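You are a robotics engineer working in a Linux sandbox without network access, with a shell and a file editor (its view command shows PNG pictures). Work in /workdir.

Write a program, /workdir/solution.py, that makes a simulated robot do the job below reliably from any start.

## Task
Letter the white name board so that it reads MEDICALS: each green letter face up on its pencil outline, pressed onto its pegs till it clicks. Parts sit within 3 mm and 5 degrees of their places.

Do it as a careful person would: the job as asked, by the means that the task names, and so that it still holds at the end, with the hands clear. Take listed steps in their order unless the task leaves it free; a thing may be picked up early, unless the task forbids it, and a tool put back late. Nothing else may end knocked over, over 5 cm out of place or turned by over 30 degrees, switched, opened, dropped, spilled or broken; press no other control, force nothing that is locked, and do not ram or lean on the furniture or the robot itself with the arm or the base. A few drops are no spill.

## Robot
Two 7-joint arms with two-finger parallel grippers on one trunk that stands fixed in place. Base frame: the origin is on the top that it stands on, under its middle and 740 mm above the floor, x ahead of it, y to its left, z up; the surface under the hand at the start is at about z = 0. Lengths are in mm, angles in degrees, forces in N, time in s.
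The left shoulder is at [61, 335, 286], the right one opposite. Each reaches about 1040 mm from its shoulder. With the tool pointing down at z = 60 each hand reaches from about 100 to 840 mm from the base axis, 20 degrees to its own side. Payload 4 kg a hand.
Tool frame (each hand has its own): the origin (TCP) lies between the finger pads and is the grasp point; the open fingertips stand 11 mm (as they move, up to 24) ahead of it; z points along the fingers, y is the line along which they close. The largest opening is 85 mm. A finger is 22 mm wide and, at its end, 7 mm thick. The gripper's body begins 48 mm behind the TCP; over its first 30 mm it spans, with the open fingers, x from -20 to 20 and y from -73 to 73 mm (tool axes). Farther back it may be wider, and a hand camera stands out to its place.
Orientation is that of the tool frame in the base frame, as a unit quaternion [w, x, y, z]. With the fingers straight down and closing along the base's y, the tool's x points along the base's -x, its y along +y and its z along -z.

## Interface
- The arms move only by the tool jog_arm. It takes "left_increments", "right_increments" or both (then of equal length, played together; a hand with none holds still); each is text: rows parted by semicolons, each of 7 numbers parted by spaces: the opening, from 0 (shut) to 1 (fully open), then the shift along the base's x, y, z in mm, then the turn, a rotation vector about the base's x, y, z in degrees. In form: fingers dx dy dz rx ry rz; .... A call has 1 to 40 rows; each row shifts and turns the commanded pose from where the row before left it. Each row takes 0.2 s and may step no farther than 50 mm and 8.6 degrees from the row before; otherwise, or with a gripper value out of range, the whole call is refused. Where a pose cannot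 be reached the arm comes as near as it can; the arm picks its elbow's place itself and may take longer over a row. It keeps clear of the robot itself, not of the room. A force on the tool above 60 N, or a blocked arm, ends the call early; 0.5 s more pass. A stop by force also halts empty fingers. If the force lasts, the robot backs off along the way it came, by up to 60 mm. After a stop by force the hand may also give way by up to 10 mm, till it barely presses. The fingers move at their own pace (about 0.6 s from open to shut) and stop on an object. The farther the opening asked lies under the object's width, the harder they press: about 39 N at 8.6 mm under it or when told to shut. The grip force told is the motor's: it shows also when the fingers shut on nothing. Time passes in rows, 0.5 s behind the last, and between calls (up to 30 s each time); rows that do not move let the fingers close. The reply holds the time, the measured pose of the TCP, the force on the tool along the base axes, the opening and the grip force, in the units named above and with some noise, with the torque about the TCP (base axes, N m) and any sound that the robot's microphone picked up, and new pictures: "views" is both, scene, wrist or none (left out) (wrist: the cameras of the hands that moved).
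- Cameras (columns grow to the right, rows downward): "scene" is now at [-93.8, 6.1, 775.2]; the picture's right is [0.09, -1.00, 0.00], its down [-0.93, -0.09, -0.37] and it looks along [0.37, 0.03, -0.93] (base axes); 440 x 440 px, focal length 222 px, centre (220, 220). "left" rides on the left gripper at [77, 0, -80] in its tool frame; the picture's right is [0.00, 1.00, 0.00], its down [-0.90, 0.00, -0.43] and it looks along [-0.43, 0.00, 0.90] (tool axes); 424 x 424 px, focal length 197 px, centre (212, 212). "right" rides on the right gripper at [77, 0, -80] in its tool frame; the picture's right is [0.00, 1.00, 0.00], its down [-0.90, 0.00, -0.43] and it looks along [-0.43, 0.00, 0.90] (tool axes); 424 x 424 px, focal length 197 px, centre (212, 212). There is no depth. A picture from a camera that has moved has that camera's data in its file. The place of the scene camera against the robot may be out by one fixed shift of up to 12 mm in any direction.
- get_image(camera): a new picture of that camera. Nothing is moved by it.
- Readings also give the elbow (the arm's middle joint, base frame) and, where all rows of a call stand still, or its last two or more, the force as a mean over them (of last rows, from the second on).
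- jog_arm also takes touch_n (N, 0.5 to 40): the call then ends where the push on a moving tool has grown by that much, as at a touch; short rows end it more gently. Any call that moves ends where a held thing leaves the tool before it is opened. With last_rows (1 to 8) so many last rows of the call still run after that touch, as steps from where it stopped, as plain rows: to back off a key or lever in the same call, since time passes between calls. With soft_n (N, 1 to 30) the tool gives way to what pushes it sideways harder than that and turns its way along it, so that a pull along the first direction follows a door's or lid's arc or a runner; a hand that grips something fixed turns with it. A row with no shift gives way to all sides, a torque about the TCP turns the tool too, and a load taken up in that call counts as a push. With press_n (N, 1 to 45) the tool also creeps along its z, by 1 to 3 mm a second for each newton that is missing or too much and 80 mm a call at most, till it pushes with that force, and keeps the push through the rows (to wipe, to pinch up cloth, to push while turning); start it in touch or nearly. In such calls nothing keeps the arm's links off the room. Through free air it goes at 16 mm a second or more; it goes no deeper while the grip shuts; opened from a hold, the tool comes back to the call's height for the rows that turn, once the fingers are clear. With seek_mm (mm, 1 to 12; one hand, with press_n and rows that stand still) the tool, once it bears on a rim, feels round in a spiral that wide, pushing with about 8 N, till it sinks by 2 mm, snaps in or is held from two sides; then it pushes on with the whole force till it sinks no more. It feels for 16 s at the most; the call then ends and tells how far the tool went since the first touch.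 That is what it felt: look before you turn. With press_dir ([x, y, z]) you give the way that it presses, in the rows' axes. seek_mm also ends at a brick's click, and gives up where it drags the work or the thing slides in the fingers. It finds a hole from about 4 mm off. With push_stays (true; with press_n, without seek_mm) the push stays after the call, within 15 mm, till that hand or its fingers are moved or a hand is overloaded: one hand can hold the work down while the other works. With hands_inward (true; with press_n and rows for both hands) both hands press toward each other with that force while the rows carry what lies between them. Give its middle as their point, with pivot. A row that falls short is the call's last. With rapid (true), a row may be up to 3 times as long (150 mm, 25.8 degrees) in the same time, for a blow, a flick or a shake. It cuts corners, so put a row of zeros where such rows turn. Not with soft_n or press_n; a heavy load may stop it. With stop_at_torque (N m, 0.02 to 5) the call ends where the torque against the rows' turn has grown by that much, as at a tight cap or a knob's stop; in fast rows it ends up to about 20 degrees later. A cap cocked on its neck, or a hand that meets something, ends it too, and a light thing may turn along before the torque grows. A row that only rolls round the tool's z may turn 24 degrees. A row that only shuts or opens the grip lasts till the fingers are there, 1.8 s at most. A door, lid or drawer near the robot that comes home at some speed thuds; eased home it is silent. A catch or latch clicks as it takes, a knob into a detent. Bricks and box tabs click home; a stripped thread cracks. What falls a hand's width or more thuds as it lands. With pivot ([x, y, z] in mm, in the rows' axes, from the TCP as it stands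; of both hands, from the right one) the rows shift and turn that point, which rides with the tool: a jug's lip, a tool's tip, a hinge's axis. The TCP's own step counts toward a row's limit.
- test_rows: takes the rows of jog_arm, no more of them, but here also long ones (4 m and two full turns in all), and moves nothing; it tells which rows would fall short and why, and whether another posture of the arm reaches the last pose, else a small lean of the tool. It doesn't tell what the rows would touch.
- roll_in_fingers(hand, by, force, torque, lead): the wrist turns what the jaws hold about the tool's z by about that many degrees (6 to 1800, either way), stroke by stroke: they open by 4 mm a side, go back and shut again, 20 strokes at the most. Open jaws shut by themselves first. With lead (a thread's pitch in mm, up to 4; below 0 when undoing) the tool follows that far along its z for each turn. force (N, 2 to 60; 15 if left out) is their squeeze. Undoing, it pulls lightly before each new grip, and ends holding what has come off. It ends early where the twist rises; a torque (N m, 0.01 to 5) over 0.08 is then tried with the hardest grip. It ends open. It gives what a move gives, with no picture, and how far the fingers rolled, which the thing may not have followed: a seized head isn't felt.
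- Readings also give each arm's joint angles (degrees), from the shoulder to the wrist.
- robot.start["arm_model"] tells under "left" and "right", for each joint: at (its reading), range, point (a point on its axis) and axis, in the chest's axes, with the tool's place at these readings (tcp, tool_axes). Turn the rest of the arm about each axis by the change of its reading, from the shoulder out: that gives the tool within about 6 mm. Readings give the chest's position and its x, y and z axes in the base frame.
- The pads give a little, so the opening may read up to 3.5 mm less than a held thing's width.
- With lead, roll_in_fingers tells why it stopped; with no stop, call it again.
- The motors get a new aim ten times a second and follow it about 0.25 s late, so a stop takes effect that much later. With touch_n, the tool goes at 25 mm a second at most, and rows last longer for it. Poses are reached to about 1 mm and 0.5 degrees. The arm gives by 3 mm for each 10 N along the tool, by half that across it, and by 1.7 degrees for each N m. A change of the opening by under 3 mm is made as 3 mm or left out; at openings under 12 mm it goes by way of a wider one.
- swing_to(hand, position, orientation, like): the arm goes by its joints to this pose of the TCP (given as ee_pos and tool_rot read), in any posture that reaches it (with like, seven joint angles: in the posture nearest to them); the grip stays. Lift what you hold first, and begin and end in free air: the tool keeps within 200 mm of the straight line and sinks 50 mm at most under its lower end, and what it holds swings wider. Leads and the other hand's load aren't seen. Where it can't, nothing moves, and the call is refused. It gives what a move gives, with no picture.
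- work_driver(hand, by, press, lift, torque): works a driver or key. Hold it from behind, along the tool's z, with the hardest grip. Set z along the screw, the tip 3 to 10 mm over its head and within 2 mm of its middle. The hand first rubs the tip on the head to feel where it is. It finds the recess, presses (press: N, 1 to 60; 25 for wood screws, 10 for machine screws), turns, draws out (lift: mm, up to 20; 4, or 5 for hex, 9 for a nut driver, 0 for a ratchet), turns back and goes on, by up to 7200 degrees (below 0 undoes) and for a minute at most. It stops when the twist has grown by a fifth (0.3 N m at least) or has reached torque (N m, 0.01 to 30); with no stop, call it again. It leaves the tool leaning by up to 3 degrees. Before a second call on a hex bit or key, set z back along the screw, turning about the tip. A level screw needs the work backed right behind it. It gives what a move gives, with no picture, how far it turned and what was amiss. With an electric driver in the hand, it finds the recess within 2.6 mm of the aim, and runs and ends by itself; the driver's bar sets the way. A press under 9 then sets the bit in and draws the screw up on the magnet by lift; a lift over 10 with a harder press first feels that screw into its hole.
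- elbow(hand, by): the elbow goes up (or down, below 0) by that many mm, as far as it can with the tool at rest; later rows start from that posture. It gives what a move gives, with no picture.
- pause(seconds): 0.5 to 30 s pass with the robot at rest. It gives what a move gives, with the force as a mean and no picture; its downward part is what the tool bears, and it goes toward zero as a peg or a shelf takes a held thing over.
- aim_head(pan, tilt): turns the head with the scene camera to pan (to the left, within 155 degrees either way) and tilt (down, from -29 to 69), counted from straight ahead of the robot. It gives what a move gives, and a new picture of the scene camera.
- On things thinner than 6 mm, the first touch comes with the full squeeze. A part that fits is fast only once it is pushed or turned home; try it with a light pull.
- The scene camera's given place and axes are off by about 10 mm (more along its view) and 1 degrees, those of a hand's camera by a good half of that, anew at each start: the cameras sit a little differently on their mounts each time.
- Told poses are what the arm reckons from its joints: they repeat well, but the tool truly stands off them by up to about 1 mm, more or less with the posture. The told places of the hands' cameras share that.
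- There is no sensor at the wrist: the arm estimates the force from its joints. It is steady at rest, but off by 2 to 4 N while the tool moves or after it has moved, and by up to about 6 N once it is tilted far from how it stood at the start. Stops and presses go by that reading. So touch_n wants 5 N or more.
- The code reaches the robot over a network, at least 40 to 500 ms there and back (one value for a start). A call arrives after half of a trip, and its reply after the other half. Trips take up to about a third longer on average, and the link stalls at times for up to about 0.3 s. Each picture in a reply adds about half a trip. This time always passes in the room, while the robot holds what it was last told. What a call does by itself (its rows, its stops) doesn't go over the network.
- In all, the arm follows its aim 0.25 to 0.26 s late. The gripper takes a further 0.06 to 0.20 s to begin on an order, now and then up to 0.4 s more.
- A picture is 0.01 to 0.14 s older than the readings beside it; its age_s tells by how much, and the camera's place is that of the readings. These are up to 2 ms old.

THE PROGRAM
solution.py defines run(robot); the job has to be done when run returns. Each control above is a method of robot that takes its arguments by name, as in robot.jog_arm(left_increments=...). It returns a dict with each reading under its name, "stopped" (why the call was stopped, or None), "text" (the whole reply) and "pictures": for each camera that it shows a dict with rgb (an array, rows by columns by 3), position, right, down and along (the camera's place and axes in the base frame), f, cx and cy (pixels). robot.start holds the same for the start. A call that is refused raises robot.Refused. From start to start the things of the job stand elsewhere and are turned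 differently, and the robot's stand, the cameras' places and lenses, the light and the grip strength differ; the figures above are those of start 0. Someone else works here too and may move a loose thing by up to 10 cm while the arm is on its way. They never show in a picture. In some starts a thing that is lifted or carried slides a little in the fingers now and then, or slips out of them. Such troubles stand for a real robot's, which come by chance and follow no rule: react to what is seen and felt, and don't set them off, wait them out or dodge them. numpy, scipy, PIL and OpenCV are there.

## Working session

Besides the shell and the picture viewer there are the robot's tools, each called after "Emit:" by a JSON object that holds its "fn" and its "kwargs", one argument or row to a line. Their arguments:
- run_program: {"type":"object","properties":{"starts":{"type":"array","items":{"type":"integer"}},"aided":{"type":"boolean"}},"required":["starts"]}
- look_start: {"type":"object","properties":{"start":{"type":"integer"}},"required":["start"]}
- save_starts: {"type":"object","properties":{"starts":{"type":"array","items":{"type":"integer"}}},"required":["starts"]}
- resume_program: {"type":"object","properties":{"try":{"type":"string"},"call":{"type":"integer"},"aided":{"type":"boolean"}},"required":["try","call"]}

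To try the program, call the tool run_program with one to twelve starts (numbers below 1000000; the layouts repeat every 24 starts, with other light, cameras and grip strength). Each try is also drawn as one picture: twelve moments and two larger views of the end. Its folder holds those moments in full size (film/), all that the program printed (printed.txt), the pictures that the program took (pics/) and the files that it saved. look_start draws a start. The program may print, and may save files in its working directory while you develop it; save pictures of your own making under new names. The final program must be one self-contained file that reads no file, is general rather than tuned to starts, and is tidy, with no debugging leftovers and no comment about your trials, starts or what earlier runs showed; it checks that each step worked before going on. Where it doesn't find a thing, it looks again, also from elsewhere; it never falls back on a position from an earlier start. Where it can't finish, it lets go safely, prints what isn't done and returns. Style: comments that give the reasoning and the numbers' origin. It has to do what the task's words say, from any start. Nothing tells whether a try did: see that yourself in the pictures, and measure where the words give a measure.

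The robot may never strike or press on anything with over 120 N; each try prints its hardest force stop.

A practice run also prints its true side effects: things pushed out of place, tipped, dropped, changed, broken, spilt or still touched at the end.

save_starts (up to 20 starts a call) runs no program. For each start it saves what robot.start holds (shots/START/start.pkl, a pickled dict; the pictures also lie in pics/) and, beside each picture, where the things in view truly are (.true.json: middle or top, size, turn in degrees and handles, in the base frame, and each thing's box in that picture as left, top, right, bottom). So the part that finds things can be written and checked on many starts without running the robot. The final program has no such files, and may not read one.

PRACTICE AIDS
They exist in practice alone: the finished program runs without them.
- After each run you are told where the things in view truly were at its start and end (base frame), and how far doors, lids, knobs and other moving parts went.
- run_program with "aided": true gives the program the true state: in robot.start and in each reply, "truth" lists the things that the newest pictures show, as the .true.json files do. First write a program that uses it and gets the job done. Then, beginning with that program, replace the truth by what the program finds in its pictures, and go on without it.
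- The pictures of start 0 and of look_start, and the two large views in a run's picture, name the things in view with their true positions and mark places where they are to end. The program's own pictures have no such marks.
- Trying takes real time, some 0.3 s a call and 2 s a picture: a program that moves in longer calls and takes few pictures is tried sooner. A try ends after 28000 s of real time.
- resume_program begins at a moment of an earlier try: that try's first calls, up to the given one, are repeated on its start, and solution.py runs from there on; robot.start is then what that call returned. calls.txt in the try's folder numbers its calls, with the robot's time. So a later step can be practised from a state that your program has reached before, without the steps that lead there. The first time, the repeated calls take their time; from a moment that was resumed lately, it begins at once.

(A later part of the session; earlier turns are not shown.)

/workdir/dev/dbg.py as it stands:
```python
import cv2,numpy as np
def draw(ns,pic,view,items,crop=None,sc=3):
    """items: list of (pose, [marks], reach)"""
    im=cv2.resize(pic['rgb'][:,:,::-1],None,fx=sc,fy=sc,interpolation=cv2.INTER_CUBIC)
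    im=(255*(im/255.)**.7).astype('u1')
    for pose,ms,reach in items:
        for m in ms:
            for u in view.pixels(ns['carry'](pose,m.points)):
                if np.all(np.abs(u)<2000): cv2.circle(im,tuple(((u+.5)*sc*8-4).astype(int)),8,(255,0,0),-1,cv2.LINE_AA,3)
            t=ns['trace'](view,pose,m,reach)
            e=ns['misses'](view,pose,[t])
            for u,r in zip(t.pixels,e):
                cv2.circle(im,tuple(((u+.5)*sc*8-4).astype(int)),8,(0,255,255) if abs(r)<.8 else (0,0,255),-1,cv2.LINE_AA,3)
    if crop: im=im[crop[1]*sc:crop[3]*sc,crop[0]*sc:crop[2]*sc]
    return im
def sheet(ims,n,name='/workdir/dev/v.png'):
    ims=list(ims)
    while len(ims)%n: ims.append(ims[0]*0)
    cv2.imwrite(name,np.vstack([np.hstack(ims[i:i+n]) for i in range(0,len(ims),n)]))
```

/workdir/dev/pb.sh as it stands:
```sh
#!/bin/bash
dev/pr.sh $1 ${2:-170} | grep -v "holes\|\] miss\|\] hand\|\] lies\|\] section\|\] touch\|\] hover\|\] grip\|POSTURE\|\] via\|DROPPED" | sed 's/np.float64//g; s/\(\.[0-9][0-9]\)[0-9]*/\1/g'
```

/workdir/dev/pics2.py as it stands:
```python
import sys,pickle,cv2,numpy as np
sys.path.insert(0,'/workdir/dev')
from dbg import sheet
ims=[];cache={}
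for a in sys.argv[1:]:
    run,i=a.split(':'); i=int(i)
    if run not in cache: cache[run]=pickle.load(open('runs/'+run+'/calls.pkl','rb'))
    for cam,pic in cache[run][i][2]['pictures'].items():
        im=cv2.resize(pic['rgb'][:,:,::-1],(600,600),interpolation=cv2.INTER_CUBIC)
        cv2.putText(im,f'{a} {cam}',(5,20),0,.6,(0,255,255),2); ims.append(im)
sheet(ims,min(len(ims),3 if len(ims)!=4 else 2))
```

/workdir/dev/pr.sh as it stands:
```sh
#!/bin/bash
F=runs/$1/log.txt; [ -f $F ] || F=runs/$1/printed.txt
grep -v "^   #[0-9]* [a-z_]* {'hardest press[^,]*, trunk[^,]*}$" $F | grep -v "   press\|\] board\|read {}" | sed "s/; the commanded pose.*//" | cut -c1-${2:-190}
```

Emit:
{"fn": "run_program", "kwargs": {
  "starts": [408,409,410,411,412,413,414,415,416,417,418,419]
}}

```text
start 408: the program ran to its end; ended at 468 s after 224 calls; force stops 0; side effects: none; picture: runs/039_start408/film.png
truly, at the start (base frame, mm): name board middle [206.0, -38.0, 13.0], turned -83.0 degrees; letter m middle [402.0, -133.0, 8.0], turned 145.0 degrees; letter e middle [546.0, -142.0, 8.0], turned -65.0 degrees; letter d middle [331.0, 397.0, 8.0], turned 163.0 degrees; letter i middle [349.0, -5.0, 7.0], turned 163.0 degrees; letter c middle [357.0, -275.0, 8.0], turned 60.0 degrees; letter a middle [453.0, -248.0, 8.0], turned -30.0 degrees; letter l middle [424.0, 125.0, 8.0], turned 94.0 degrees; letter s middle [509.0, 89.0, 8.0], turned -1.0 degrees; cross screwdriver middle [348.0, -405.0, 15.0], turned -180.0 degrees; name slat middle [468.0, -540.0, 6.0], turned -90.0 degrees; hours slat middle [406.0, -550.0, 6.0], turned -90.0 degrees; steel parts dish middle [640.0, -20.0, 21.0], turned 90.0 degrees; insulating tape middle [660.0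, -190.0, 10.0], turned 90.0 degrees; spring clamp middle [670.0, 181.0, 12.0], turned -110.0 degrees; door sign board middle [293.0, -590.0, 12.0], turned -90.0 degrees
truly, at the end (base frame, mm): name board middle [208.0, -39.0, 13.0], turned -84.0 degrees; letter m middle [170.0, 127.0, 26.0], turned -84.0 degrees; letter e middle [176.0, 69.0, 26.0], turned -84.0 degrees; letter d middle [182.0, 17.0, 26.0], turned -84.0 degrees; letter i middle [186.0, -24.0, 26.0], turned -84.0 degrees; letter c middle [191.0, -64.0, 26.0], turned -83.0 degrees; letter a middle [196.0, -117.0, 26.0], turned -84.0 degrees; letter l middle [202.0, -169.0, 26.0], turned -84.0 degrees; letter s middle [207.0, -215.0, 26.0], turned -84.0 degrees
The board reads MEDICALS. | troubles 1 ['he left hand lost its letter']

start 409: the program ran to its end; ended at 486 s after 215 calls; force stops 0; side effects: none; picture: runs/039_start409/film.png
truly, at the start (base frame, mm): name board middle [269.0, 60.0, 13.0], turned 83.0 degrees; letter m middle [503.0, 211.0, 8.0], turned 151.0 degrees; letter e middle [421.0, 13.0, 8.0], turned -88.0 degrees; letter d middle [552.0, 322.0, 8.0], turned -45.0 degrees; letter i middle [449.0, -178.0, 7.0], turned -23.0 degrees; letter c middle [519.0, -190.0, 8.0], turned 9.0 degrees; letter a middle [499.0, 104.0, 8.0], turned 130.0 degrees; letter l middle [335.0, 377.0, 8.0], turned 116.0 degrees; letter s middle [442.0, 385.0, 8.0], turned -108.0 degrees; duct tape middle [640.0, 480.0, 24.0], turned 90.0 degrees; spring clamp middle [670.0, 281.0, 12.0], turned -110.0 degrees; cross screwdriver middle [348.0, -305.0, 15.0], turned -180.0 degrees; insulating tape middle [660.0, -90.0, 10.0], turned 90.0 degrees; steel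 parts dish middle [640.0, 80.0, 21.0], turned 90.0 degrees; name slat middle [468.0, -440.0, 6.0], turned -90.0 degrees; hours slat middle [406.0, -450.0, 6.0], turned -90.0 degrees
truly, at the end (base frame, mm): name board middle [269.0, 60.0, 13.0], turned 83.0 degrees; letter m middle [268.0, -110.0, 26.0], turned 83.0 degrees; letter e middle [275.0, -53.0, 26.0], turned 83.0 degrees; letter d middle [282.0, 0.0, 26.0], turned 83.0 degrees; letter i middle [287.0, 41.0, 26.0], turned -97.0 degrees; letter c middle [292.0, 81.0, 26.0], turned 83.0 degrees; letter a middle [299.0, 134.0, 26.0], turned 83.0 degrees; letter l middle [306.0, 185.0, 26.0], turned 82.0 degrees; letter s middle [311.0, 231.0, 26.0], turned 83.0 degrees
The board reads MEDICALS. | troubles 0 []

start 410: the program ran to its end; ended at 502 s after 223 calls; force stops 0; side effects: none; picture: runs/039_start410/film.png
truly, at the start (base frame, mm): name board middle [251.0, -33.0, 13.0], turned 85.0 degrees; letter m middle [531.0, -101.0, 8.0], turned -169.0 degrees; letter e middle [400.0, -118.0, 8.0], turned -93.0 degrees; letter d middle [412.0, 359.0, 8.0], turned -6.0 degrees; letter i middle [454.0, -238.0, 7.0], turned 131.0 degrees; letter c middle [442.0, -23.0, 8.0], turned -54.0 degrees; letter a middle [412.0, 77.0, 8.0], turned -148.0 degrees; letter l middle [280.0, 282.0, 8.0], turned -149.0 degrees; letter s middle [487.0, 269.0, 8.0], turned -137.0 degrees; cross screwdriver middle [348.0, -305.0, 15.0], turned -180.0 degrees; steel parts dish middle [640.0, 80.0, 21.0], turned 90.0 degrees; insulating tape middle [660.0, -90.0, 10.0], turned 90.0 degrees; spring clamp middle [670.0, 281.0, 12.0], turned -110.0 degrees; name slat middle [468.0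, -440.0, 6.0], turned -90.0 degrees; hours slat middle [406.0, -450.0, 6.0], turned -90.0 degrees; leaflet middle [632.0, -530.0, 133.0], turned -90.0 degrees
truly, at the end (base frame, mm): name board middle [251.0, -33.0, 13.0], turned 85.0 degrees; letter m middle [256.0, -203.0, 26.0], turned 85.0 degrees; letter e middle [261.0, -145.0, 26.0], turned 85.0 degrees; letter d middle [266.0, -93.0, 26.0], turned 85.0 degrees; letter i middle [269.0, -51.0, 26.0], turned -95.0 degrees; letter c middle [273.0, -11.0, 26.0], turned 85.0 degrees; letter a middle [278.0, 42.0, 26.0], turned 85.0 degrees; letter l middle [282.0, 94.0, 26.0], turned 85.0 degrees; letter s middle [286.0, 140.0, 26.0], turned 85.0 degrees
The board reads MEDICALS. | troubles 0 []

start 411: the program ran to its end; ended at 571 s after 231 calls; force stops 0; side effects: none; picture: runs/039_start411/film.png
truly, at the start (base frame, mm): name board middle [274.0, -16.0, 13.0], turned -84.0 degrees; letter m middle [415.0, 202.0, 8.0], turned -174.0 degrees; letter e middle [465.0, -207.0, 8.0], turned -166.0 degrees; letter d middle [509.0, -101.0, 8.0], turned 77.0 degrees; letter i middle [574.0, -185.0, 7.0], turned 26.0 degrees; letter c middle [435.0, -327.0, 8.0], turned 115.0 degrees; letter a middle [462.0, 25.0, 8.0], turned -127.0 degrees; letter l middle [261.0, 310.0, 8.0], turned -6.0 degrees; letter s middle [439.0, 281.0, 8.0], turned 22.0 degrees; insulating tape middle [660.0, -190.0, 10.0], turned 90.0 degrees; cross screwdriver middle [348.0, -405.0, 15.0], turned -180.0 degrees; steel parts dish middle [640.0, -20.0, 21.0], turned 90.0 degrees; spring clamp middle [670.0, 181.0, 12.0], turned -110.0 degrees; duct tape middle [640.0, 380.0, 24.0], turned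 90.0 degrees
truly, at the end (base frame, mm): name board middle [274.0, -14.0, 13.0], turned -84.0 degrees; letter m middle [237.0, 152.0, 26.0], turned -84.0 degrees; letter e middle [243.0, 94.0, 26.0], turned -84.0 degrees; letter d middle [249.0, 41.0, 26.0], turned -84.0 degrees; letter i middle [253.0, 0.0, 26.0], turned -84.0 degrees; letter c middle [257.0, -40.0, 26.0], turned -84.0 degrees; letter a middle [262.0, -93.0, 26.0], turned -84.0 degrees; letter l middle [267.0, -145.0, 26.0], turned -84.0 degrees; letter s middle [272.0, -191.0, 26.0], turned -84.0 degrees
The board reads MEDICALS. | troubles 0 []

start 412: the program ran to its end; ended at 474 s after 240 calls; force stops 0; side effects: none; picture: runs/039_start412/film.png
truly, at the start (base frame, mm): name board middle [223.0, 19.0, 13.0], turned -93.0 degrees; letter m middle [497.0, -153.0, 8.0], turned 3.0 degrees; letter e middle [363.0, -183.0, 8.0], turned 113.0 degrees; letter d middle [429.0, 217.0, 8.0], turned 1.0 degrees; letter i middle [463.0, -245.0, 7.0], turned -103.0 degrees; letter c middle [386.0, -297.0, 8.0], turned 98.0 degrees; letter a middle [400.0, 45.0, 8.0], turned -29.0 degrees; letter l middle [161.0, 346.0, 8.0], turned 12.0 degrees; letter s middle [405.0, 315.0, 8.0], turned -95.0 degrees; insulating tape middle [610.0, -140.0, 10.0], turned 90.0 degrees; cross screwdriver middle [298.0, -355.0, 15.0], turned -180.0 degrees; steel parts dish middle [590.0, 30.0, 21.0], turned 90.0 degrees; spring clamp middle [620.0, 231.0, 12.0], turned -110.0 degrees; name slat middle [418.0, -490.0, 6.0], turned -90.0 degrees; hours slat middle [356.0, -500.0, 6.0], turned -90.0 degrees; leaflet middle [582.0, -580.0, 133.0], turned -90.0 degrees
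truly, at the end (base frame, mm): name board middle [223.0, 19.0, 13.0], turned -93.0 degrees; letter m middle [212.0, 189.0, 26.0], turned -93.0 degrees; letter e middle [209.0, 131.0, 26.0], turned -93.0 degrees; letter d middle [206.0, 78.0, 26.0], turned -93.0 degrees; letter i middle [204.0, 37.0, 26.0], turned -93.0 degrees; letter c middle [202.0, -3.0, 26.0], turned -93.0 degrees; letter a middle [200.0, -57.0, 26.0], turned -93.0 degrees; letter l middle [197.0, -109.0, 26.0], turned -93.0 degrees; letter s middle [195.0, -154.0, 26.0], turned 87.0 degrees
The board reads MEDICALS. | troubles 0 []

start 413: the program ran to its end; ended at 510 s after 246 calls; force stops 0; side effects: none; picture: runs/039_start413/film.png
truly, at the start (base frame, mm): name board middle [213.0, 52.0, 13.0], turned -93.0 degrees; letter m middle [348.0, -143.0, 8.0], turned -176.0 degrees; letter e middle [553.0, -83.0, 8.0], turned 20.0 degrees; letter d middle [353.0, 378.0, 8.0], turned 0.0 degrees; letter i middle [409.0, 11.0, 7.0], turned -9.0 degrees; letter c middle [485.0, -231.0, 8.0], turned -5.0 degrees; letter a middle [369.0, 111.0, 8.0], turned -154.0 degrees; letter l middle [511.0, 272.0, 8.0], turned 82.0 degrees; letter s middle [372.0, 510.0, 8.0], turned -179.0 degrees; duct tape middle [640.0, 480.0, 24.0], turned 90.0 degrees; steel parts dish middle [640.0, 80.0, 21.0], turned 90.0 degrees; cross screwdriver middle [348.0, -305.0, 15.0], turned -180.0 degrees; spring clamp middle [670.0, 281.0, 12.0], turned -110.0 degrees; insulating tape middle [660.0, -90.0, 10.0], turned 90.0 degrees
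truly, at the end (base frame, mm): name board middle [213.0, 51.0, 13.0], turned -93.0 degrees; letter m middle [200.0, 221.0, 26.0], turned -93.0 degrees; letter e middle [198.0, 163.0, 26.0], turned -93.0 degrees; letter d middle [195.0, 110.0, 26.0], turned -92.0 degrees; letter i middle [193.0, 69.0, 26.0], turned 87.0 degrees; letter c middle [192.0, 29.0, 26.0], turned -93.0 degrees; letter a middle [189.0, -24.0, 26.0], turned -93.0 degrees; letter l middle [187.0, -76.0, 26.0], turned -93.0 degrees; letter s middle [185.0, -122.0, 26.0], turned 87.0 degrees
The board reads MEDICALS. | troubles 1 ["didn't get where it was sent"]

start 414: the program ran to its end; ended at 623 s after 261 calls; force stops 0; side effects: none; picture: runs/039_start414/film.png
truly, at the start (base frame, mm): name board middle [280.0, 78.0, 13.0], turned -85.0 degrees; letter m middle [429.0, 55.0, 8.0], turned -121.0 degrees; letter e middle [520.0, 47.0, 8.0], turned -171.0 degrees; letter d middle [521.0, 202.0, 8.0], turned 108.0 degrees; letter i middle [563.0, -245.0, 7.0], turned -168.0 degrees; letter c middle [549.0, -81.0, 8.0], turned 118.0 degrees; letter a middle [418.0, -171.0, 8.0], turned -16.0 degrees; letter l middle [479.0, 387.0, 8.0], turned -157.0 degrees; letter s middle [447.0, 156.0, 8.0], turned -180.0 degrees; cross screwdriver middle [348.0, -305.0, 15.0], turned -180.0 degrees; insulating tape middle [660.0, -90.0, 10.0], turned 90.0 degrees; steel parts dish middle [640.0, 80.0, 21.0], turned 90.0 degrees; name slat middle [468.0, -440.0, 6.0], turned -90.0 degrees; spring clamp middle [670.0, 281.0, 12.0], turned -110.0 degrees; hours slat middle [406.0, -450.0, 6.0], turned -90.0 degrees; leaflet middle [632.0, -530.0, 133.0], turned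 -90.0 degrees
truly, at the end (base frame, mm): name board middle [284.0, 76.0, 13.0], turned -87.0 degrees; letter m middle [254.0, 244.0, 26.0], turned -87.0 degrees; letter e middle [257.0, 186.0, 26.0], turned -87.0 degrees; letter d middle [260.0, 133.0, 26.0], turned -86.0 degrees; letter i middle [263.0, 91.0, 26.0], turned -87.0 degrees; letter c middle [265.0, 51.0, 26.0], turned -87.0 degrees; letter a middle [268.0, -2.0, 26.0], turned -87.0 degrees; letter l middle [271.0, -54.0, 26.0], turned -87.0 degrees; letter s middle [274.0, -100.0, 26.0], turned 93.0 degrees
The board reads MEDICALS. | troubles 3 ["ingers didn't close on the S", 't be made out in the fingers']

start 415: the program ran to its end; ended at 443 s after 221 calls; force stops 0; side effects: none; picture: runs/039_start415/film.png
truly, at the start (base frame, mm): name board middle [216.0, -39.0, 13.0], turned -91.0 degrees; letter m middle [403.0, 122.0, 8.0], turned 8.0 degrees; letter e middle [377.0, -175.0, 8.0], turned -155.0 degrees; letter d middle [463.0, -71.0, 8.0], turned -27.0 degrees; letter i middle [322.0, -334.0, 7.0], turned -74.0 degrees; letter c middle [439.0, -257.0, 8.0], turned 172.0 degrees; letter a middle [378.0, -85.0, 8.0], turned -118.0 degrees; letter l middle [346.0, 270.0, 8.0], turned 46.0 degrees; letter s middle [352.0, 3.0, 8.0], turned -26.0 degrees; cross screwdriver middle [298.0, -455.0, 15.0], turned -180.0 degrees; insulating tape middle [610.0, -240.0, 10.0], turned 90.0 degrees; name slat middle [418.0, -590.0, 6.0], turned -90.0 degrees; steel parts dish middle [590.0, -70.0, 21.0], turned 90.0 degrees; hours slat middle [356.0, -600.0, 6.0], turned -90.0 degrees; leaflet middle [582.0, -680.0, 133.0], turned -90.0 degrees; spring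 clamp middle [620.0, 131.0, 12.0], turned -110.0 degrees
truly, at the end (base frame, mm): name board middle [216.0, -39.0, 13.0], turned -91.0 degrees; letter m middle [199.0, 131.0, 26.0], turned -91.0 degrees; letter e middle [198.0, 73.0, 26.0], turned -91.0 degrees; letter d middle [197.0, 20.0, 26.0], turned -91.0 degrees; letter i middle [196.0, -22.0, 26.0], turned -91.0 degrees; letter c middle [195.0, -62.0, 26.0], turned -91.0 degrees; letter a middle [194.0, -115.0, 26.0], turned -92.0 degrees; letter l middle [193.0, -167.0, 26.0], turned -91.0 degrees; letter s middle [192.0, -213.0, 26.0], turned -91.0 degrees
The board reads MEDICALS. | troubles 0 []

start 416: the program ran to its end; ended at 561 s after 292 calls; force stops 0; side effects: none; picture: runs/039_start416/film.png
truly, at the start (base frame, mm): name board middle [536.0, 535.0, 13.0], turned -150.0 degrees; letter m middle [930.0, 702.0, 8.0], turned -177.0 degrees; letter e middle [707.0, 165.0, 8.0], turned -64.0 degrees; letter d middle [735.0, 286.0, 8.0], turned -180.0 degrees; letter i middle [597.0, 234.0, 7.0], turned 59.0 degrees; letter c middle [589.0, 126.0, 8.0], turned 57.0 degrees; letter a middle [680.0, 379.0, 8.0], turned -108.0 degrees; letter l middle [808.0, 570.0, 8.0], turned 127.0 degrees; letter s middle [770.0, 443.0, 8.0], turned -171.0 degrees; leaflet middle [425.0, -185.0, 133.0], turned -135.0 degrees; name slat middle [373.0, -6.0, 6.0], turned -135.0 degrees; hours slat middle [322.0, 31.0, 6.0], turned -135.0 degrees; cross screwdriver middle [384.0, 175.0, 15.0], turned 135.0 degrees; door sign board middle [214.0, 83.0, 12.0], turned -135.0 degrees; end bar middle [243.0, -137.0, 8.0], turned -45.0 degrees; shutter middle [202.0, -89.0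, 11.0], turned -135.0 degrees
truly, at the end (base frame, mm): name board middle [537.0, 536.0, 13.0], turned -150.0 degrees; letter m middle [674.0, 638.0, 26.0], turned -150.0 degrees; letter e middle [624.0, 609.0, 26.0], turned -150.0 degrees; letter d middle [578.0, 582.0, 26.0], turned -150.0 degrees; letter i middle [542.0, 562.0, 26.0], turned -150.0 degrees; letter c middle [507.0, 542.0, 26.0], turned -150.0 degrees; letter a middle [461.0, 515.0, 26.0], turned -150.0 degrees; letter l middle [416.0, 489.0, 26.0], turned -150.0 degrees; letter s middle [376.0, 466.0, 26.0], turned -150.0 degrees; leaflet middle [425.0, -185.0, 133.0], turned -135.0 degrees
The board reads MEDICALS. | troubles 1 ["ingers didn't close on the A"]

start 417: the program ran to its end; ended at 567 s after 244 calls; force stops 0; side effects: none; picture: runs/039_start417/film.png
truly, at the start (base frame, mm): name board middle [201.0, 4.0, 13.0], turned -77.0 degrees; letter m middle [453.0, 391.0, 8.0], turned 153.0 degrees; letter e middle [500.0, 42.0, 8.0], turned 2.0 degrees; letter d middle [372.0, 66.0, 8.0], turned -144.0 degrees; letter i middle [527.0, 141.0, 7.0], turned -27.0 degrees; letter c middle [419.0, -237.0, 8.0], turned 173.0 degrees; letter a middle [444.0, -77.0, 8.0], turned -104.0 degrees; letter l middle [383.0, 285.0, 8.0], turned 59.0 degrees; letter s middle [400.0, 178.0, 8.0], turned 19.0 degrees; steel parts dish middle [640.0, -20.0, 21.0], turned 90.0 degrees; insulating tape middle [660.0, -190.0, 10.0], turned 90.0 degrees; cross screwdriver middle [348.0, -405.0, 15.0], turned -180.0 degrees; duct tape middle [640.0, 380.0, 24.0], turned 90.0 degrees; spring clamp middle [670.0, 181.0, 12.0], turned -110.0 degrees
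truly, at the end (base frame, mm): name board middle [202.0, 4.0, 13.0], turned -77.0 degrees; letter m middle [144.0, 165.0, 26.0], turned -77.0 degrees; letter e middle [157.0, 108.0, 26.0], turned -77.0 degrees; letter d middle [169.0, 56.0, 26.0], turned -77.0 degrees; letter i middle [178.0, 16.0, 26.0], turned -77.0 degrees; letter c middle [187.0, -23.0, 26.0], turned -77.0 degrees; letter a middle [199.0, -75.0, 26.0], turned -77.0 degrees; letter l middle [211.0, -126.0, 26.0], turned -77.0 degrees; letter s middle [221.0, -171.0, 26.0], turned -77.0 degrees
The board reads MEDICALS. | troubles 1 ['t be made out in the fingers']

start 418: the program ran to its end; ended at 784 s after 381 calls; force stops 0; side effects: none; picture: runs/039_start418/film.png
truly, at the start (base frame, mm): name board middle [555.0, 581.0, 13.0], turned -153.0 degrees; letter m middle [597.0, 265.0, 8.0], turned -66.0 degrees; letter e middle [521.0, 184.0, 8.0], turned -127.0 degrees; letter d middle [977.0, 608.0, 8.0], turned 52.0 degrees; letter i middle [722.0, 159.0, 7.0], turned 126.0 degrees; letter c middle [689.0, 415.0, 8.0], turned -145.0 degrees; letter a middle [758.0, 469.0, 8.0], turned 8.0 degrees; letter l middle [874.0, 559.0, 8.0], turned 111.0 degrees; letter s middle [781.0, 328.0, 8.0], turned -52.0 degrees; hours slat middle [322.0, 31.0, 6.0], turned -135.0 degrees; name slat middle [373.0, -6.0, 6.0], turned -135.0 degrees; cross screwdriver middle [384.0, 175.0, 15.0], turned 135.0 degrees; door sign board middle [214.0, 83.0, 12.0], turned -135.0 degrees; leaflet middle [425.0, -185.0, 133.0], turned -135.0 degrees; shutter middle [202.0, -89.0, 11.0], turned -135.0 degrees; end bar middle [243.0, -137.0, 8.0], turned -45.0 degrees
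truly, at the end (base frame, mm): name board middle [557.0, 582.0, 13.0], turned -153.0 degrees; letter m middle [699.0, 677.0, 26.0], turned -153.0 degrees; letter e middle [647.0, 650.0, 26.0], turned -153.0 degrees; letter d middle [600.0, 626.0, 26.0], turned -153.0 degrees; letter i middle [563.0, 607.0, 26.0], turned -153.0 degrees; letter c middle [527.0, 589.0, 26.0], turned -153.0 degrees; letter a middle [480.0, 565.0, 26.0], turned -153.0 degrees; letter l middle [433.0, 541.0, 26.0], turned -153.0 degrees; letter s middle [392.0, 520.0, 26.0], turned 27.0 degrees; leaflet middle [425.0, -185.0, 133.0], turned -135.0 degrees
The board reads MEDICALS. | troubles 1 ["ingers didn't close on the S"]

start 419: the program ran to its end; ended at 411 s after 210 calls; force stops 0; side effects: none; picture: runs/039_start419/film.png
truly, at the start (base frame, mm): name board middle [263.0, 112.0, 13.0], turned -91.0 degrees; letter m middle [409.0, 177.0, 8.0], turned -25.0 degrees; letter e middle [348.0, -172.0, 8.0], turned 116.0 degrees; letter d middle [496.0, 338.0, 8.0], turned -90.0 degrees; letter i middle [494.0, -102.0, 7.0], turned 178.0 degrees; letter c middle [600.0, -151.0, 8.0], turned -109.0 degrees; letter a middle [427.0, 87.0, 8.0], turned -69.0 degrees; letter l middle [423.0, 392.0, 8.0], turned 88.0 degrees; letter s middle [427.0, -44.0, 8.0], turned -57.0 degrees; cross screwdriver middle [348.0, -255.0, 15.0], turned -180.0 degrees; steel parts dish middle [640.0, 130.0, 21.0], turned 90.0 degrees; spring clamp middle [670.0, 331.0, 12.0], turned -110.0 degrees; name slat middle [468.0, -390.0, 6.0], turned -90.0 degrees; hours slat middle [406.0, -400.0, 6.0], turned -90.0 degrees; insulating tape middle [660.0, -40.0, 10.0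], turned 90.0 degrees; door sign board middle [293.0, -440.0, 12.0], turned -90.0 degrees
truly, at the end (base frame, mm): name board middle [263.0, 113.0, 13.0], turned -91.0 degrees; letter m middle [245.0, 283.0, 26.0], turned -91.0 degrees; letter e middle [244.0, 225.0, 26.0], turned -91.0 degrees; letter d middle [244.0, 172.0, 26.0], turned -91.0 degrees; letter i middle [243.0, 130.0, 26.0], turned -91.0 degrees; letter c middle [243.0, 90.0, 26.0], turned -91.0 degrees; letter a middle [242.0, 37.0, 26.0], turned -91.0 degrees; letter l middle [242.0, -15.0, 26.0], turned -91.0 degrees; letter s middle [241.0, -62.0, 26.0], turned -91.0 degrees
The board reads MEDICALS. | troubles 0 []
```

```bash
cd /workdir; for s in 413 414 417; do echo == $s; grep -v "hardest press" runs/039_start$s/log.txt | grep -B9 -A5 "^Trouble" | cut -c1-160; done; cat runs/039_start414/printed.txt | tail -5 | cut -c1-200
```

```text
== 413
[89 t194] hand I 1.00 0.99 1.00 [ 0.45 -0.    0.   -0.    0.    0.  ]
[92 t200] down [ 0.32  0.39 -0.1   0.09 -0.36 -0.09]
[94 t204] PLAN I right 0.12 Grip(x=0, y=0, heading=0, width=54, pressing=0) True tilt 0
[94 t204] via right 38.76 0.21 0.3 [  0. -24.   0.  20.   0.   4.   0.]
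[98 t213] holes E -0.02
[98 t213] section 0.55
[98 t213] holes I -0.05
[98 t213] read {'I': ([499.6, -49.5, 0.0], 0)}
[98 t213] hover I [-0.39  0.55  0.    0.    0.    0.27]
Trouble: the right hand didn't get where it was sent
[103 t224] board [ 1.71 -2.17  3.18  0.28 -0.03  0.18]
[105 t228] BOARD [ 2.23  4.37  1.63  0.15  0.45 -0.08]
[107 t234] BOARD [-6.44 -6.    3.32  0.23 -0.09  0.07]
[107 t234] calibrated left [ 2.72  2.79  3.75  0.29 -0.29  0.6 ] [212.05  51.87  18.    -0.    -0.   -92.97] 0.30015305750254123
[107 t234] section 0.51
== 414
[35 t88] board [ 0.14  0.2  -0.03  0.07 -0.25  0.  ]
[35 t88] lies C 1.0 [-0.01 -0.02 -0.14  0.01 -0.02 -0.11]
[35 t88] PLAN S right 0.63 Grip(x=0, y=0, heading=0, width=54, pressing=0) True tilt 0
[38 t96] holes E -0.03
[38 t96] holes M -0.0
[38 t96] holes D -0.01
[38 t96] read {'E': ([519.7, 46.1, 0.0], 0), 'S': ([446.9, 156.0, 0.0], 0), 'D': ([521.5, 201.3, 0.0], 0)}
[38 t96] hover S [-2.16  1.16  0.    0.    0.    0.55]
[40 t102] grip S 0.0 54
Trouble: the fingers didn't close on the S
[41 t104] PLAN A right 0.77 Grip(x=-9, y=0, heading=180, width=54, pressing=0) True tilt 0
[45 t118] section -0.78
[45 t118] holes I 0.01
[45 t118] holes A -0.01
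[45 t118] read {'A': ([420.4, -170.5, 0.0], 0)}
--
[205 t489] section 0.12
[205 t489] holes I -0.07
[205 t489] read {'I': ([526.2, -25.0, 0.0], 0)}
[205 t489] hover I [ 1.16 -0.02  0.    0.    0.   -0.05]
[207 t496] grip I 54.0 54
[210 t501] board [ 1.95  0.44  0.41 -0.09 -0.16 -0.01]
[210 t501] hand I 0.62 0.61 0.71 [ 0. -0. -0.  0.  0.  0.]
[210 t501] hand I 0.73 0.72 0.71 [ 0.22  0.    0.12 -0.04  0.63 -0.  ]
[210 t501] hand I 0.70 0.63 0.71 [ 0.63  0.32  0.44 -0.17  0.35  0.1 ]
Trouble: the I can't be made out in the fingers
[211 t504] spot [450. 100.   0.] 0.0
[213 t509] hand I 0.99 0.97 1.00 [-0.45 -0.    0.   -0.   -0.   -0.  ]
[216 t516] down [ 0.35  0.3  -0.35 -0.   -0.11 -0.23]
[218 t519] PLAN I left 0.76 Grip(x=0, y=0, heading=0, width=54, pressing=0) True tilt 0
[221 t522] section 0.17
[221 t522] holes I -0.02
[221 t522] read {'I': ([450.6, 101.1, 0.0], 0)}
[221 t522] hover I [0.64 1.07 0.   0.   0.   0.08]
[223 t528] grip I 54.0 54
[226 t534] board [-0.13  0.1   0.28 -0.15 -0.12 -0.02]
[226 t534] hand I 0.13 0.13 0.71 [ 0.  0. -0.  0.  0.  0.]
[226 t534] hand I 0.62 0.61 0.71 [ 1.16  0.   -0.27  0.08  0.64  0.24]
[226 t534] hand I 0.61 0.52 0.71 [ 1.83 -0.1   0.4   0.09  0.38  0.3 ]
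Trouble: the I can't be made out in the fingers
[227 t537] spot [450.  25.   0.] 0.0
[229 t542] hand I 0.49 0.48 1.00 [ 0. -0. -0. -0.  0. -0.]
[229 t542] hand I 0.97 0.96 1.00 [ 0.86  0.   -0.19 -0.08  0.59  0.18]
[232 t549] down [-0.1  -0.07  0.07  0.03  0.02  0.07]
[234 t553] PLAN I right 0.83 Grip(x=0, y=0, heading=0, width=54, pressing=0) True tilt 0
== 417
[126 t295] section 0.99
[126 t295] holes I -0.05
[126 t295] read {'I': ([525.6, 200.6, 0.0], 0)}
[126 t295] hover I [ 0.59  0.57  0.    0.    0.   -0.27]
[128 t302] grip I 53.9 54
[131 t308] board [-0.41 -0.5  -0.13  0.01 -0.08  0.  ]
[131 t308] hand I 0.35 0.35 1.00 [ 0.  0. -0.  0.  0.  0.]
[131 t308] hand I 0.69 0.68 1.00 [ 0.65 -0.   -0.05  0.22  0.98 -0.24]
[131 t308] hand I 0.75 0.70 1.00 [ 0.1   0.28 -0.33  0.18  2.   -0.15]
Trouble: the I can't be made out in the fingers
[132 t310] spot [400. -25.   0.] 0.0
[134 t314] hand I 0.51 0.51 1.00 [ 0.  0. -0.  0.  0.  0.]
[134 t314] hand I 0.97 0.96 1.00 [ 0.86 -0.   -0.16  0.2   0.9  -0.3 ]
[137 t322] down [-0.07 -0.48  0.31 -0.03 -0.13  0.04]
[139 t326] PLAN L left 0.38 Grip(x=-9, y=0, heading=0, width=54, pressing=0) True tilt 0
The board reads MEDICALS. | troubles 3 ["ingers didn't close on the S", 't be made out in the fingers']
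```

```bash
cd /workdir; dev/pb.sh 039_start418 130 | grep "PLAN\|snap\|Trouble\|DRAG\|spot"
```

```text
[13 t41] PLAN C left 0.0 Grip(x=2.5, y=0, heading=180, width=54, pressing=0) True tilt 0
   #31 jog_arm {'heard': 'snap'}
[35 t80] PLAN S left 0.88 Grip(x=0, y=0, heading=180, width=54, pressing=0) True tilt 0
Trouble: the fingers didn't close on the S
[45 t102] PLAN I left 0.21 Grip(x=0, y=0, heading=0, width=54, pressing=inf) False tilt 60
[51 t119] spot [650. 150.   0.] 0.0
[59 t138] PLAN I left 0.0 Grip(x=0, y=0, heading=0, width=54, pressing=0) True tilt 0
   #77 jog_arm {'heard': 'snap'}
[81 t178] PLAN M left 1.39 Grip(x=0, y=0, heading=90, width=52, pressing=0) True tilt 0
   #102 jog_arm {'heard': 'snap'}
[111 t235] PLAN E left 0.01 Grip(x=-2, y=0, heading=180, width=54, pressing=0) True tilt 0
   #131 jog_arm {'heard': 'snap'}
[141 t291] PLAN A left 4.2 Grip(x=-9, y=0, heading=0, width=54, pressing=0) False tilt 0
[148 t309] spot [675. 400.   0.] -80.00
[155 t325] PLAN A left 0.13 Grip(x=-9, y=0, heading=180, width=54, pressing=0) True tilt 0
   #172 jog_arm {'heard': 'snap'}
[176 t369] PLAN S left 6.13 Grip(x=(0.0), y=(0.0), heading=195, width=(53.77), pressing=
[182 t383] spot [675. 275.   0.] -200.0
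[190 t400] PLAN S left 0.0 Grip(x=0, y=0, heading=180, width=54, pressing=0) True tilt 0
   #207 jog_arm {'heard': 'snap'}
[211 t436] PLAN D left 7.48 Grip(x=(-2.04), y=(-3.54), heading=330, width=
[217 t450] spot [675. 400.   0.] 59.99
[224 t466] PLAN D left 0.54 Grip(x=-7, y=0, heading=180, width=54, pressing=0) True tilt 0
   #244 jog_arm {'heard': 'snap'}
[341 t705] PLAN L left 6.1 Grip(x=(-11.95), y=(4.00), heading=270, width=(11.64), press
[347 t717] spot [675. 400.   0.] -260.0
[354 t732] PLAN L left 0.08 Grip(x=-9, y=0, heading=180, width=54, pressing=0) True tilt 0
   #371 jog_arm {'heard': 'snap'}
```

```bash
cd /workdir; python3 dev/pics2.py 039_start414:210 039_start414:226 039_start417:131; grep -v "hardest press" runs/039_start418/log.txt | sed -n '/#244/,/PLAN L/p' | grep -v "holes\|\] board\|lies" | cut -c1-200
```

```text
   #244 jog_arm {'heard': 'snap'}
[244 t509]    press -1.3 [-10.0, -4.1, 21.3] True
[254 t522] leads [[185.0, 101.0], [776.0, 123.0], [902.0, 586.0], [663.0, 723.0], [690.0, 651.0], [557.0, 583.0], [423.0, 514.0]]
[257 t528] read {}
[259 t531] read {}
[261 t535] read {}
[263 t537] read {}
[265 t542] read {}
[265 t542] via left 1.52 0.0 0.3 [0. 0. 0. 0. 0. 0. 0.]
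[268 t548] read {}
[270 t553] read {}
[276 t565] leads [[185.0, 102.0], [774.0, 125.0], [902.0, 586.0], [660.0, 720.0], [690.0, 650.0], [556.0, 582.0], [423.0, 514.0]]
[278 t570] read {}
[280 t575] read {}
[282 t577] read {}
[284 t580] read {}
[286 t586] read {}
[286 t586] via left 5.24 0.06 0.3 [ 0. -6.  0.  0.  0.  6.  0.]
[289 t592] read {}
[289 t592] via left 30.0 0.14 0.35 [-20.  -6.   0.   0.   0.   6.   0.]
[292 t598] read {}
[298 t607] leads [[185.0, 101.0], [774.0, 125.0], [902.0, 585.0], [690.0, 651.0], [557.0, 582.0], [423.0, 514.0]]
[300 t615] read {}
[302 t617] read {}
[304 t621] read {}
[306 t628] read {}
[306 t628] via left 2.04 0.0 0.3 [0. 0. 0. 0. 0. 0. 0.]
[309 t636] read {}
[311 t641] read {}
[317 t653] leads [[185.0, 102.0], [774.0, 125.0], [902.0, 586.0], [665.0, 723.0], [691.0, 650.0], [557.0, 582.0], [424.0, 513.0]]
[319 t659] read {}
[321 t663] read {}
[323 t665] read {}
[325 t668] read {}
[327 t675] read {}
[327 t675] via left 5.57 0.0 0.3 [0. 0. 0. 0. 0. 0. 0.]
[330 t682] read {}
[330 t682] via left 30.0 0.13 0.61 [-20.   0.   0.   0.   0.   0.   0.]
[333 t689] read {}
[339 t701] leads [[185.0, 102.0], [775.0, 124.0], [902.0, 586.0], [690.0, 650.0], [557.0, 582.0], [423.0, 514.0]]
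[341 t705] read {'L': ([873.7, 558.7, 0.0], 0)}
[341 t705] PLAN L left 6.1 Grip(x=np.float64(-11.95), y=np.float64(4.000000000000001), heading=270, width=np.float64(11.64), pressing=inf) False tilt 32
```

View /workdir/dev/v.png

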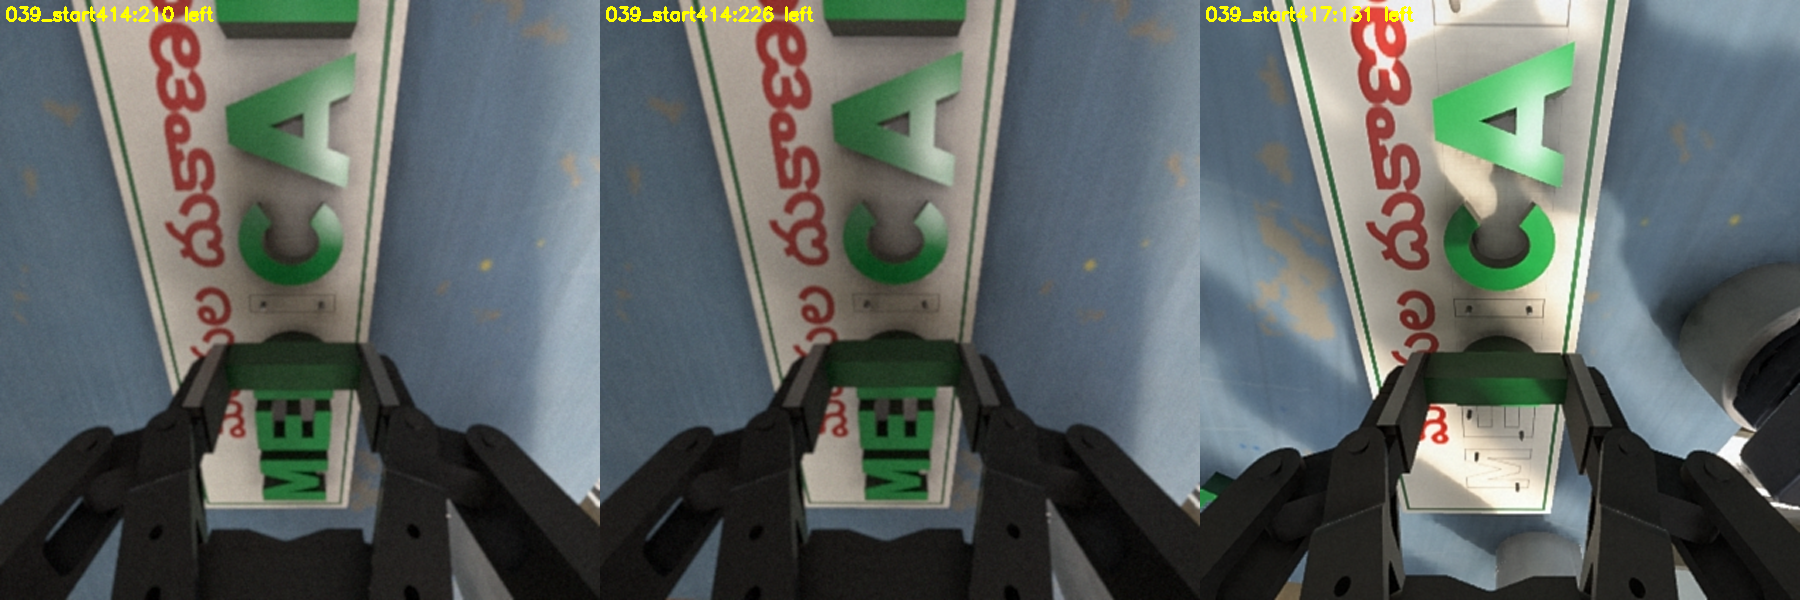

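```bash
cd /workdir; cat dev/src/b_vision.py
```

```text
# ---------------------------------------------------------------- measuring in pictures

class View:
    """A picture with its camera. The mount, once it is known, corrects the camera's told pose."""

    def __init__(self, reply, camera, mount=None):
        picture = reply["pictures"][camera]
        r, g, b = cv2.split(picture["rgb"].astype(np.float32))
        # Red is the channel in which the green border and the blue table are darkest.
        self.layers = {"light": r, "green": g - (r + b) / 2, "red": r - (g + b) / 2,
                       "blue": (b - r) / (b + r + 10), "grey": (r + g + b) / 3,
                       "luma": 0.3 * r + 0.59 * g + 0.11 * b}
        axes = np.stack([picture["right"], picture["down"], picture["along"]], 1)
        self.told = shift(*picture["position"])
        self.told[:3, :3] = Rotation.from_matrix(axes).as_matrix()
        self.mount, self.on_hand = mount, camera != "scene"
        self.focal = picture["f"]
        self.centre = np.array([picture["cx"], picture["cy"]]) - 0.5

    @property
    def camera(self):
        return self.told if self.mount is None else self.told @ self.mount

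    @property
    def doubt(self):
        """The angle in radians by which a line of sight may be off, its origin's error included."""
        return 0.005 if self.mount is not None else 0.018 if self.on_hand else 0.028

    def pixels(self, points):
        seen = carry(inv(self.camera), points)
        return seen[..., :2] / np.maximum(seen[..., 2:], 1.0) * self.focal + self.centre

    def sample(self, layer, points):
        """A layer's values at a 2D array of points; NaN outside the picture."""
        where = self.pixels(points).astype(np.float32)
        return cv2.remap(self.layers[layer], where[..., 0], where[..., 1], cv2.INTER_LINEAR,
                         borderValue=np.nan)

    def clear(self, points):
        """Which points a hand camera shows above its fingers, or between the open ones."""
        across, down = np.moveaxis(self.pixels(points) - self.centre, -1, 0) / self.focal
        between = (np.abs(across) < 0.22) & (down < 0.6)
        return (np.abs(across) < 1.05) & (down > -1.05) & ((down < 0.09) | between)

    def covered(self, letters, heights):
        """The pixels that letters, given with their poses, take up at these heights in them."""
        mask = np.zeros(self.layers["green"].shape, np.uint8)
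        for (name, pose), z in itertools.product(letters.items(), heights):
            rings = [self.pixels(carry(pose, at_height(ring, z))) for ring in OUTLINES[name]]
            if np.abs(rings[0]).max() < 2000:
                eighths = [np.round(ring * 8).astype(np.int32) for ring in rings]
                cv2.fillPoly(mask, eighths, 1, shift=3)
        return cv2.dilate(mask, np.ones((3, 3))).astype(np.float32)

    def without(self, letters, heights=np.linspace(0, THICK, 9)):
        """This view with the green taken out of these letters."""
        view = copy.copy(self)
        green = self.layers["green"] * (1 - self.covered(letters, heights))
        view.layers = {**self.layers, "green": green}
        return view

    def onto(self, points, z):
        """Where the lines of sight through points meet the level z."""
        eye = self.camera[:3, 3]
        return eye + (points - eye) * (z - eye[2]) / (points[..., 2:] - eye[2])


# Where marks were found: the marks' own points, the pixels, and the normals in the picture.
# Shown holds the sums of the squared x and y parts of the normals of all marks that weren't hidden.
Trace = namedtuple("Trace", "points normals pixels across shown")


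def trace(view, pose, marks, reach, faint=False):
    """Look for each mark along its normal, up to reach mm from where the pose puts it.

    With faint, a step in brightness stands in for a green edge that doesn't show.
    """
    here = view.pixels(carry(pose, marks.points))
    tangents = np.cross(marks.normals, (0, 0, 1))
    along = view.pixels(carry(pose, marks.points + tangents)) - here
    across = along[:, ::-1] * (1, -1) / (norm(along, axis=1, keepdims=True) + 1e-9)
    pixel = max(norm(carry(inv(view.camera) @ pose, marks.points), axis=1).min(), 100) / view.focal
    pitch = pixel / 4
    # The profile is compared half a line's width plus the blur to either side of each spot.
    side = round((marks.width / 2 + (2.0 if marks.width else 1.0) * pixel) / pitch)
    count = round(reach / pitch) + side
    offsets = np.arange(-count - side, count + side + 1) * pitch
    spots = carry(pose, marks.points[:, None] + marks.normals[:, None] * offsets[:, None])
    profile = view.sample(marks.layer, spots)
    before, middle, after = profile[:, :-2 * side], profile[:, side:-side], profile[:, 2 * side:]
    offsets = offsets[side:-side]
    if marks.width:
        # A line is darker than both of its sides, which are alike; that rules out plain edges.
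        white = np.maximum(before, after) + 30
        response = ((before + after) / 2 - middle) / white
        merit = response - np.abs(before - after) / white
        least = 0.15 if marks.width > 1 else 0.025
    else:
        response = merit = before - after
        least = 5.0 if marks.layer == "green" else 15.0
    if faint:
        # Glare or shade can take the green out of a face; then a tenth of its brightness will do.
        # Three profiles side by side even out the grain.
        luma = sum(view.sample("luma", spots + aside * tangents[:, None] @ pose[:3, :3].T)
                   for aside in (-0.6, 0, 0.6)) / 3
        before, after = luma[:, :-2 * side], luma[:, 2 * side:]
        pale = ~(merit[:, np.abs(offsets) <= reach] > least).any(1, keepdims=True)
        response = merit = np.where(
            pale, 10 * least * np.abs(before - after) / (np.maximum(before, after) + 30), merit)
    response, merit = np.nan_to_num(response), np.nan_to_num(merit)
    merit = merit * (np.abs(offsets) <= reach) * (1 - 0.4 * (offsets / reach) ** 2)
    best, rows = merit.argmax(1), np.arange(len(merit))
    near = np.abs(np.arange(len(offsets)) - best[:, None]) <= 1.5 * side
    weight = np.clip(response - 0.4 * response[rows, best, None], 0, None) * near
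    offset = weight @ offsets / (weight.sum(1) + 1e-9)
    if marks.layer == "green":
        # The cameras blur colour twice as much as brightness, so a step in brightness that lies
        # within a pixel tells better where the edge is. Light mixes before the gamma of 2.2.
        bright = np.nan_to_num(view.sample("luma", spots)) ** 2.2
        step = np.abs(bright[:, side + 2:2 - side] - bright[:, side - 2:-2 - side])
        step *= np.abs(offsets - offset[:, None]) < 1.5 * pixel
        top = step.max(1)
        weight = np.clip(step - 0.5 * top[:, None], 0, None)
        clear = top > 0.3 * bright[rows, best + side]
        offset = np.where(clear, weight @ offsets / (weight.sum(1) + 1e-9), offset)
    # Fingers and letters are far darker in red than the board, even in the hand's shadow.
    shown = np.isfinite(profile).all(1)
    if marks.layer != "green":
        shown &= view.sample("light", carry(pose, marks.points)[None])[0] > 30
        whiteness = np.nan_to_num(view.sample("light", spots) - view.sample("green", spots))
        shown &= whiteness.max(1) > 70
        # At a grazing angle, with over 3 mm to a pixel, the board's markings run together.
        beside = view.pixels(carry(pose, marks.points + marks.normals)) - here
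        shown &= np.abs((beside * across).sum(1)) > 1 / 3
    found = shown & (merit[rows, best] > least)
    if 0 < marks.width < 1:
        # Where the white is blown out, a pencil line may vanish.
        shown &= found | (np.median(profile, 1) < 248)
    pixels = view.pixels(carry(pose, marks.points + marks.normals * offset[:, None]))
    return Trace(marks.points[found], marks.normals[found], pixels[found], across[found],
                 (marks.normals[shown, :2] ** 2).sum(0))


def misses(view, pose, traces, swell=0.0):
    """Distances in pixels between the marks, moved outward by swell, and where they were found."""
    return np.concatenate([
        ((view.pixels(carry(pose, t.points + swell * t.normals)) - t.pixels) * t.across).sum(1)
        for t in traces])


def solve(errors, spread, first):
    """Parameters that make pixel errors small, given how far from 0 each is expected to be.

    Neighbouring marks err alike, so each counts as good to half a pixel only. The Cauchy loss
    lets stray marks go, and also an expectation that the picture clearly contradicts.
    """
    spread = np.array(spread, float)
    result = least_squares(lambda x: np.r_[errors(x * spread) / 0.5, x], first / spread,
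                           loss="cauchy", max_nfev=25)
    return result.x * spread


Fit = namedtuple("Fit", "pose share share_x share_y firm_x")


def fit(view, pose, all_marks, spread, reaches, faint=False):
    """Refine a pose on a picture, in rounds of ever shorter reach.

    Spread gives the expected error of the pose in its own axes, and that of the edges' swell (blur
    and exposure move all edges of a thing outward or inward alike). Returns the pose and the share
    of the marks that lie right: of all, and of the unhidden ones that fix it along x and along y.
    Faint edges are easily mistaken, so they count only in the rounds of the shortest reach.
    """
    found, x = pose, np.zeros(7)
    for reach in reaches:
        traces = [trace(view, found, marks, reach, faint and reach <= 2) for marks in all_marks]
        x = solve(lambda x: misses(view, pose @ nudge(x[:6]), traces, x[6]), spread, x)
        found = pose @ nudge(x[:6])
    # A mark lies right within 0.8 pixels or, close to the camera, within half a millimetre.
    off = misses(view, found, traces, x[6])
    right = np.abs(off) < np.maximum(np.abs(misses(view, found, traces, x[6] + 0.5) - off), 0.8)
    firm = (np.concatenate([t.normals for t in traces])[right, :2] ** 2).sum(0)
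    return Fit(found, right.sum() / sum(len(marks.points) for marks in all_marks),
               *firm / (sum(t.shown for t in traces) + 1), firm[0])
```

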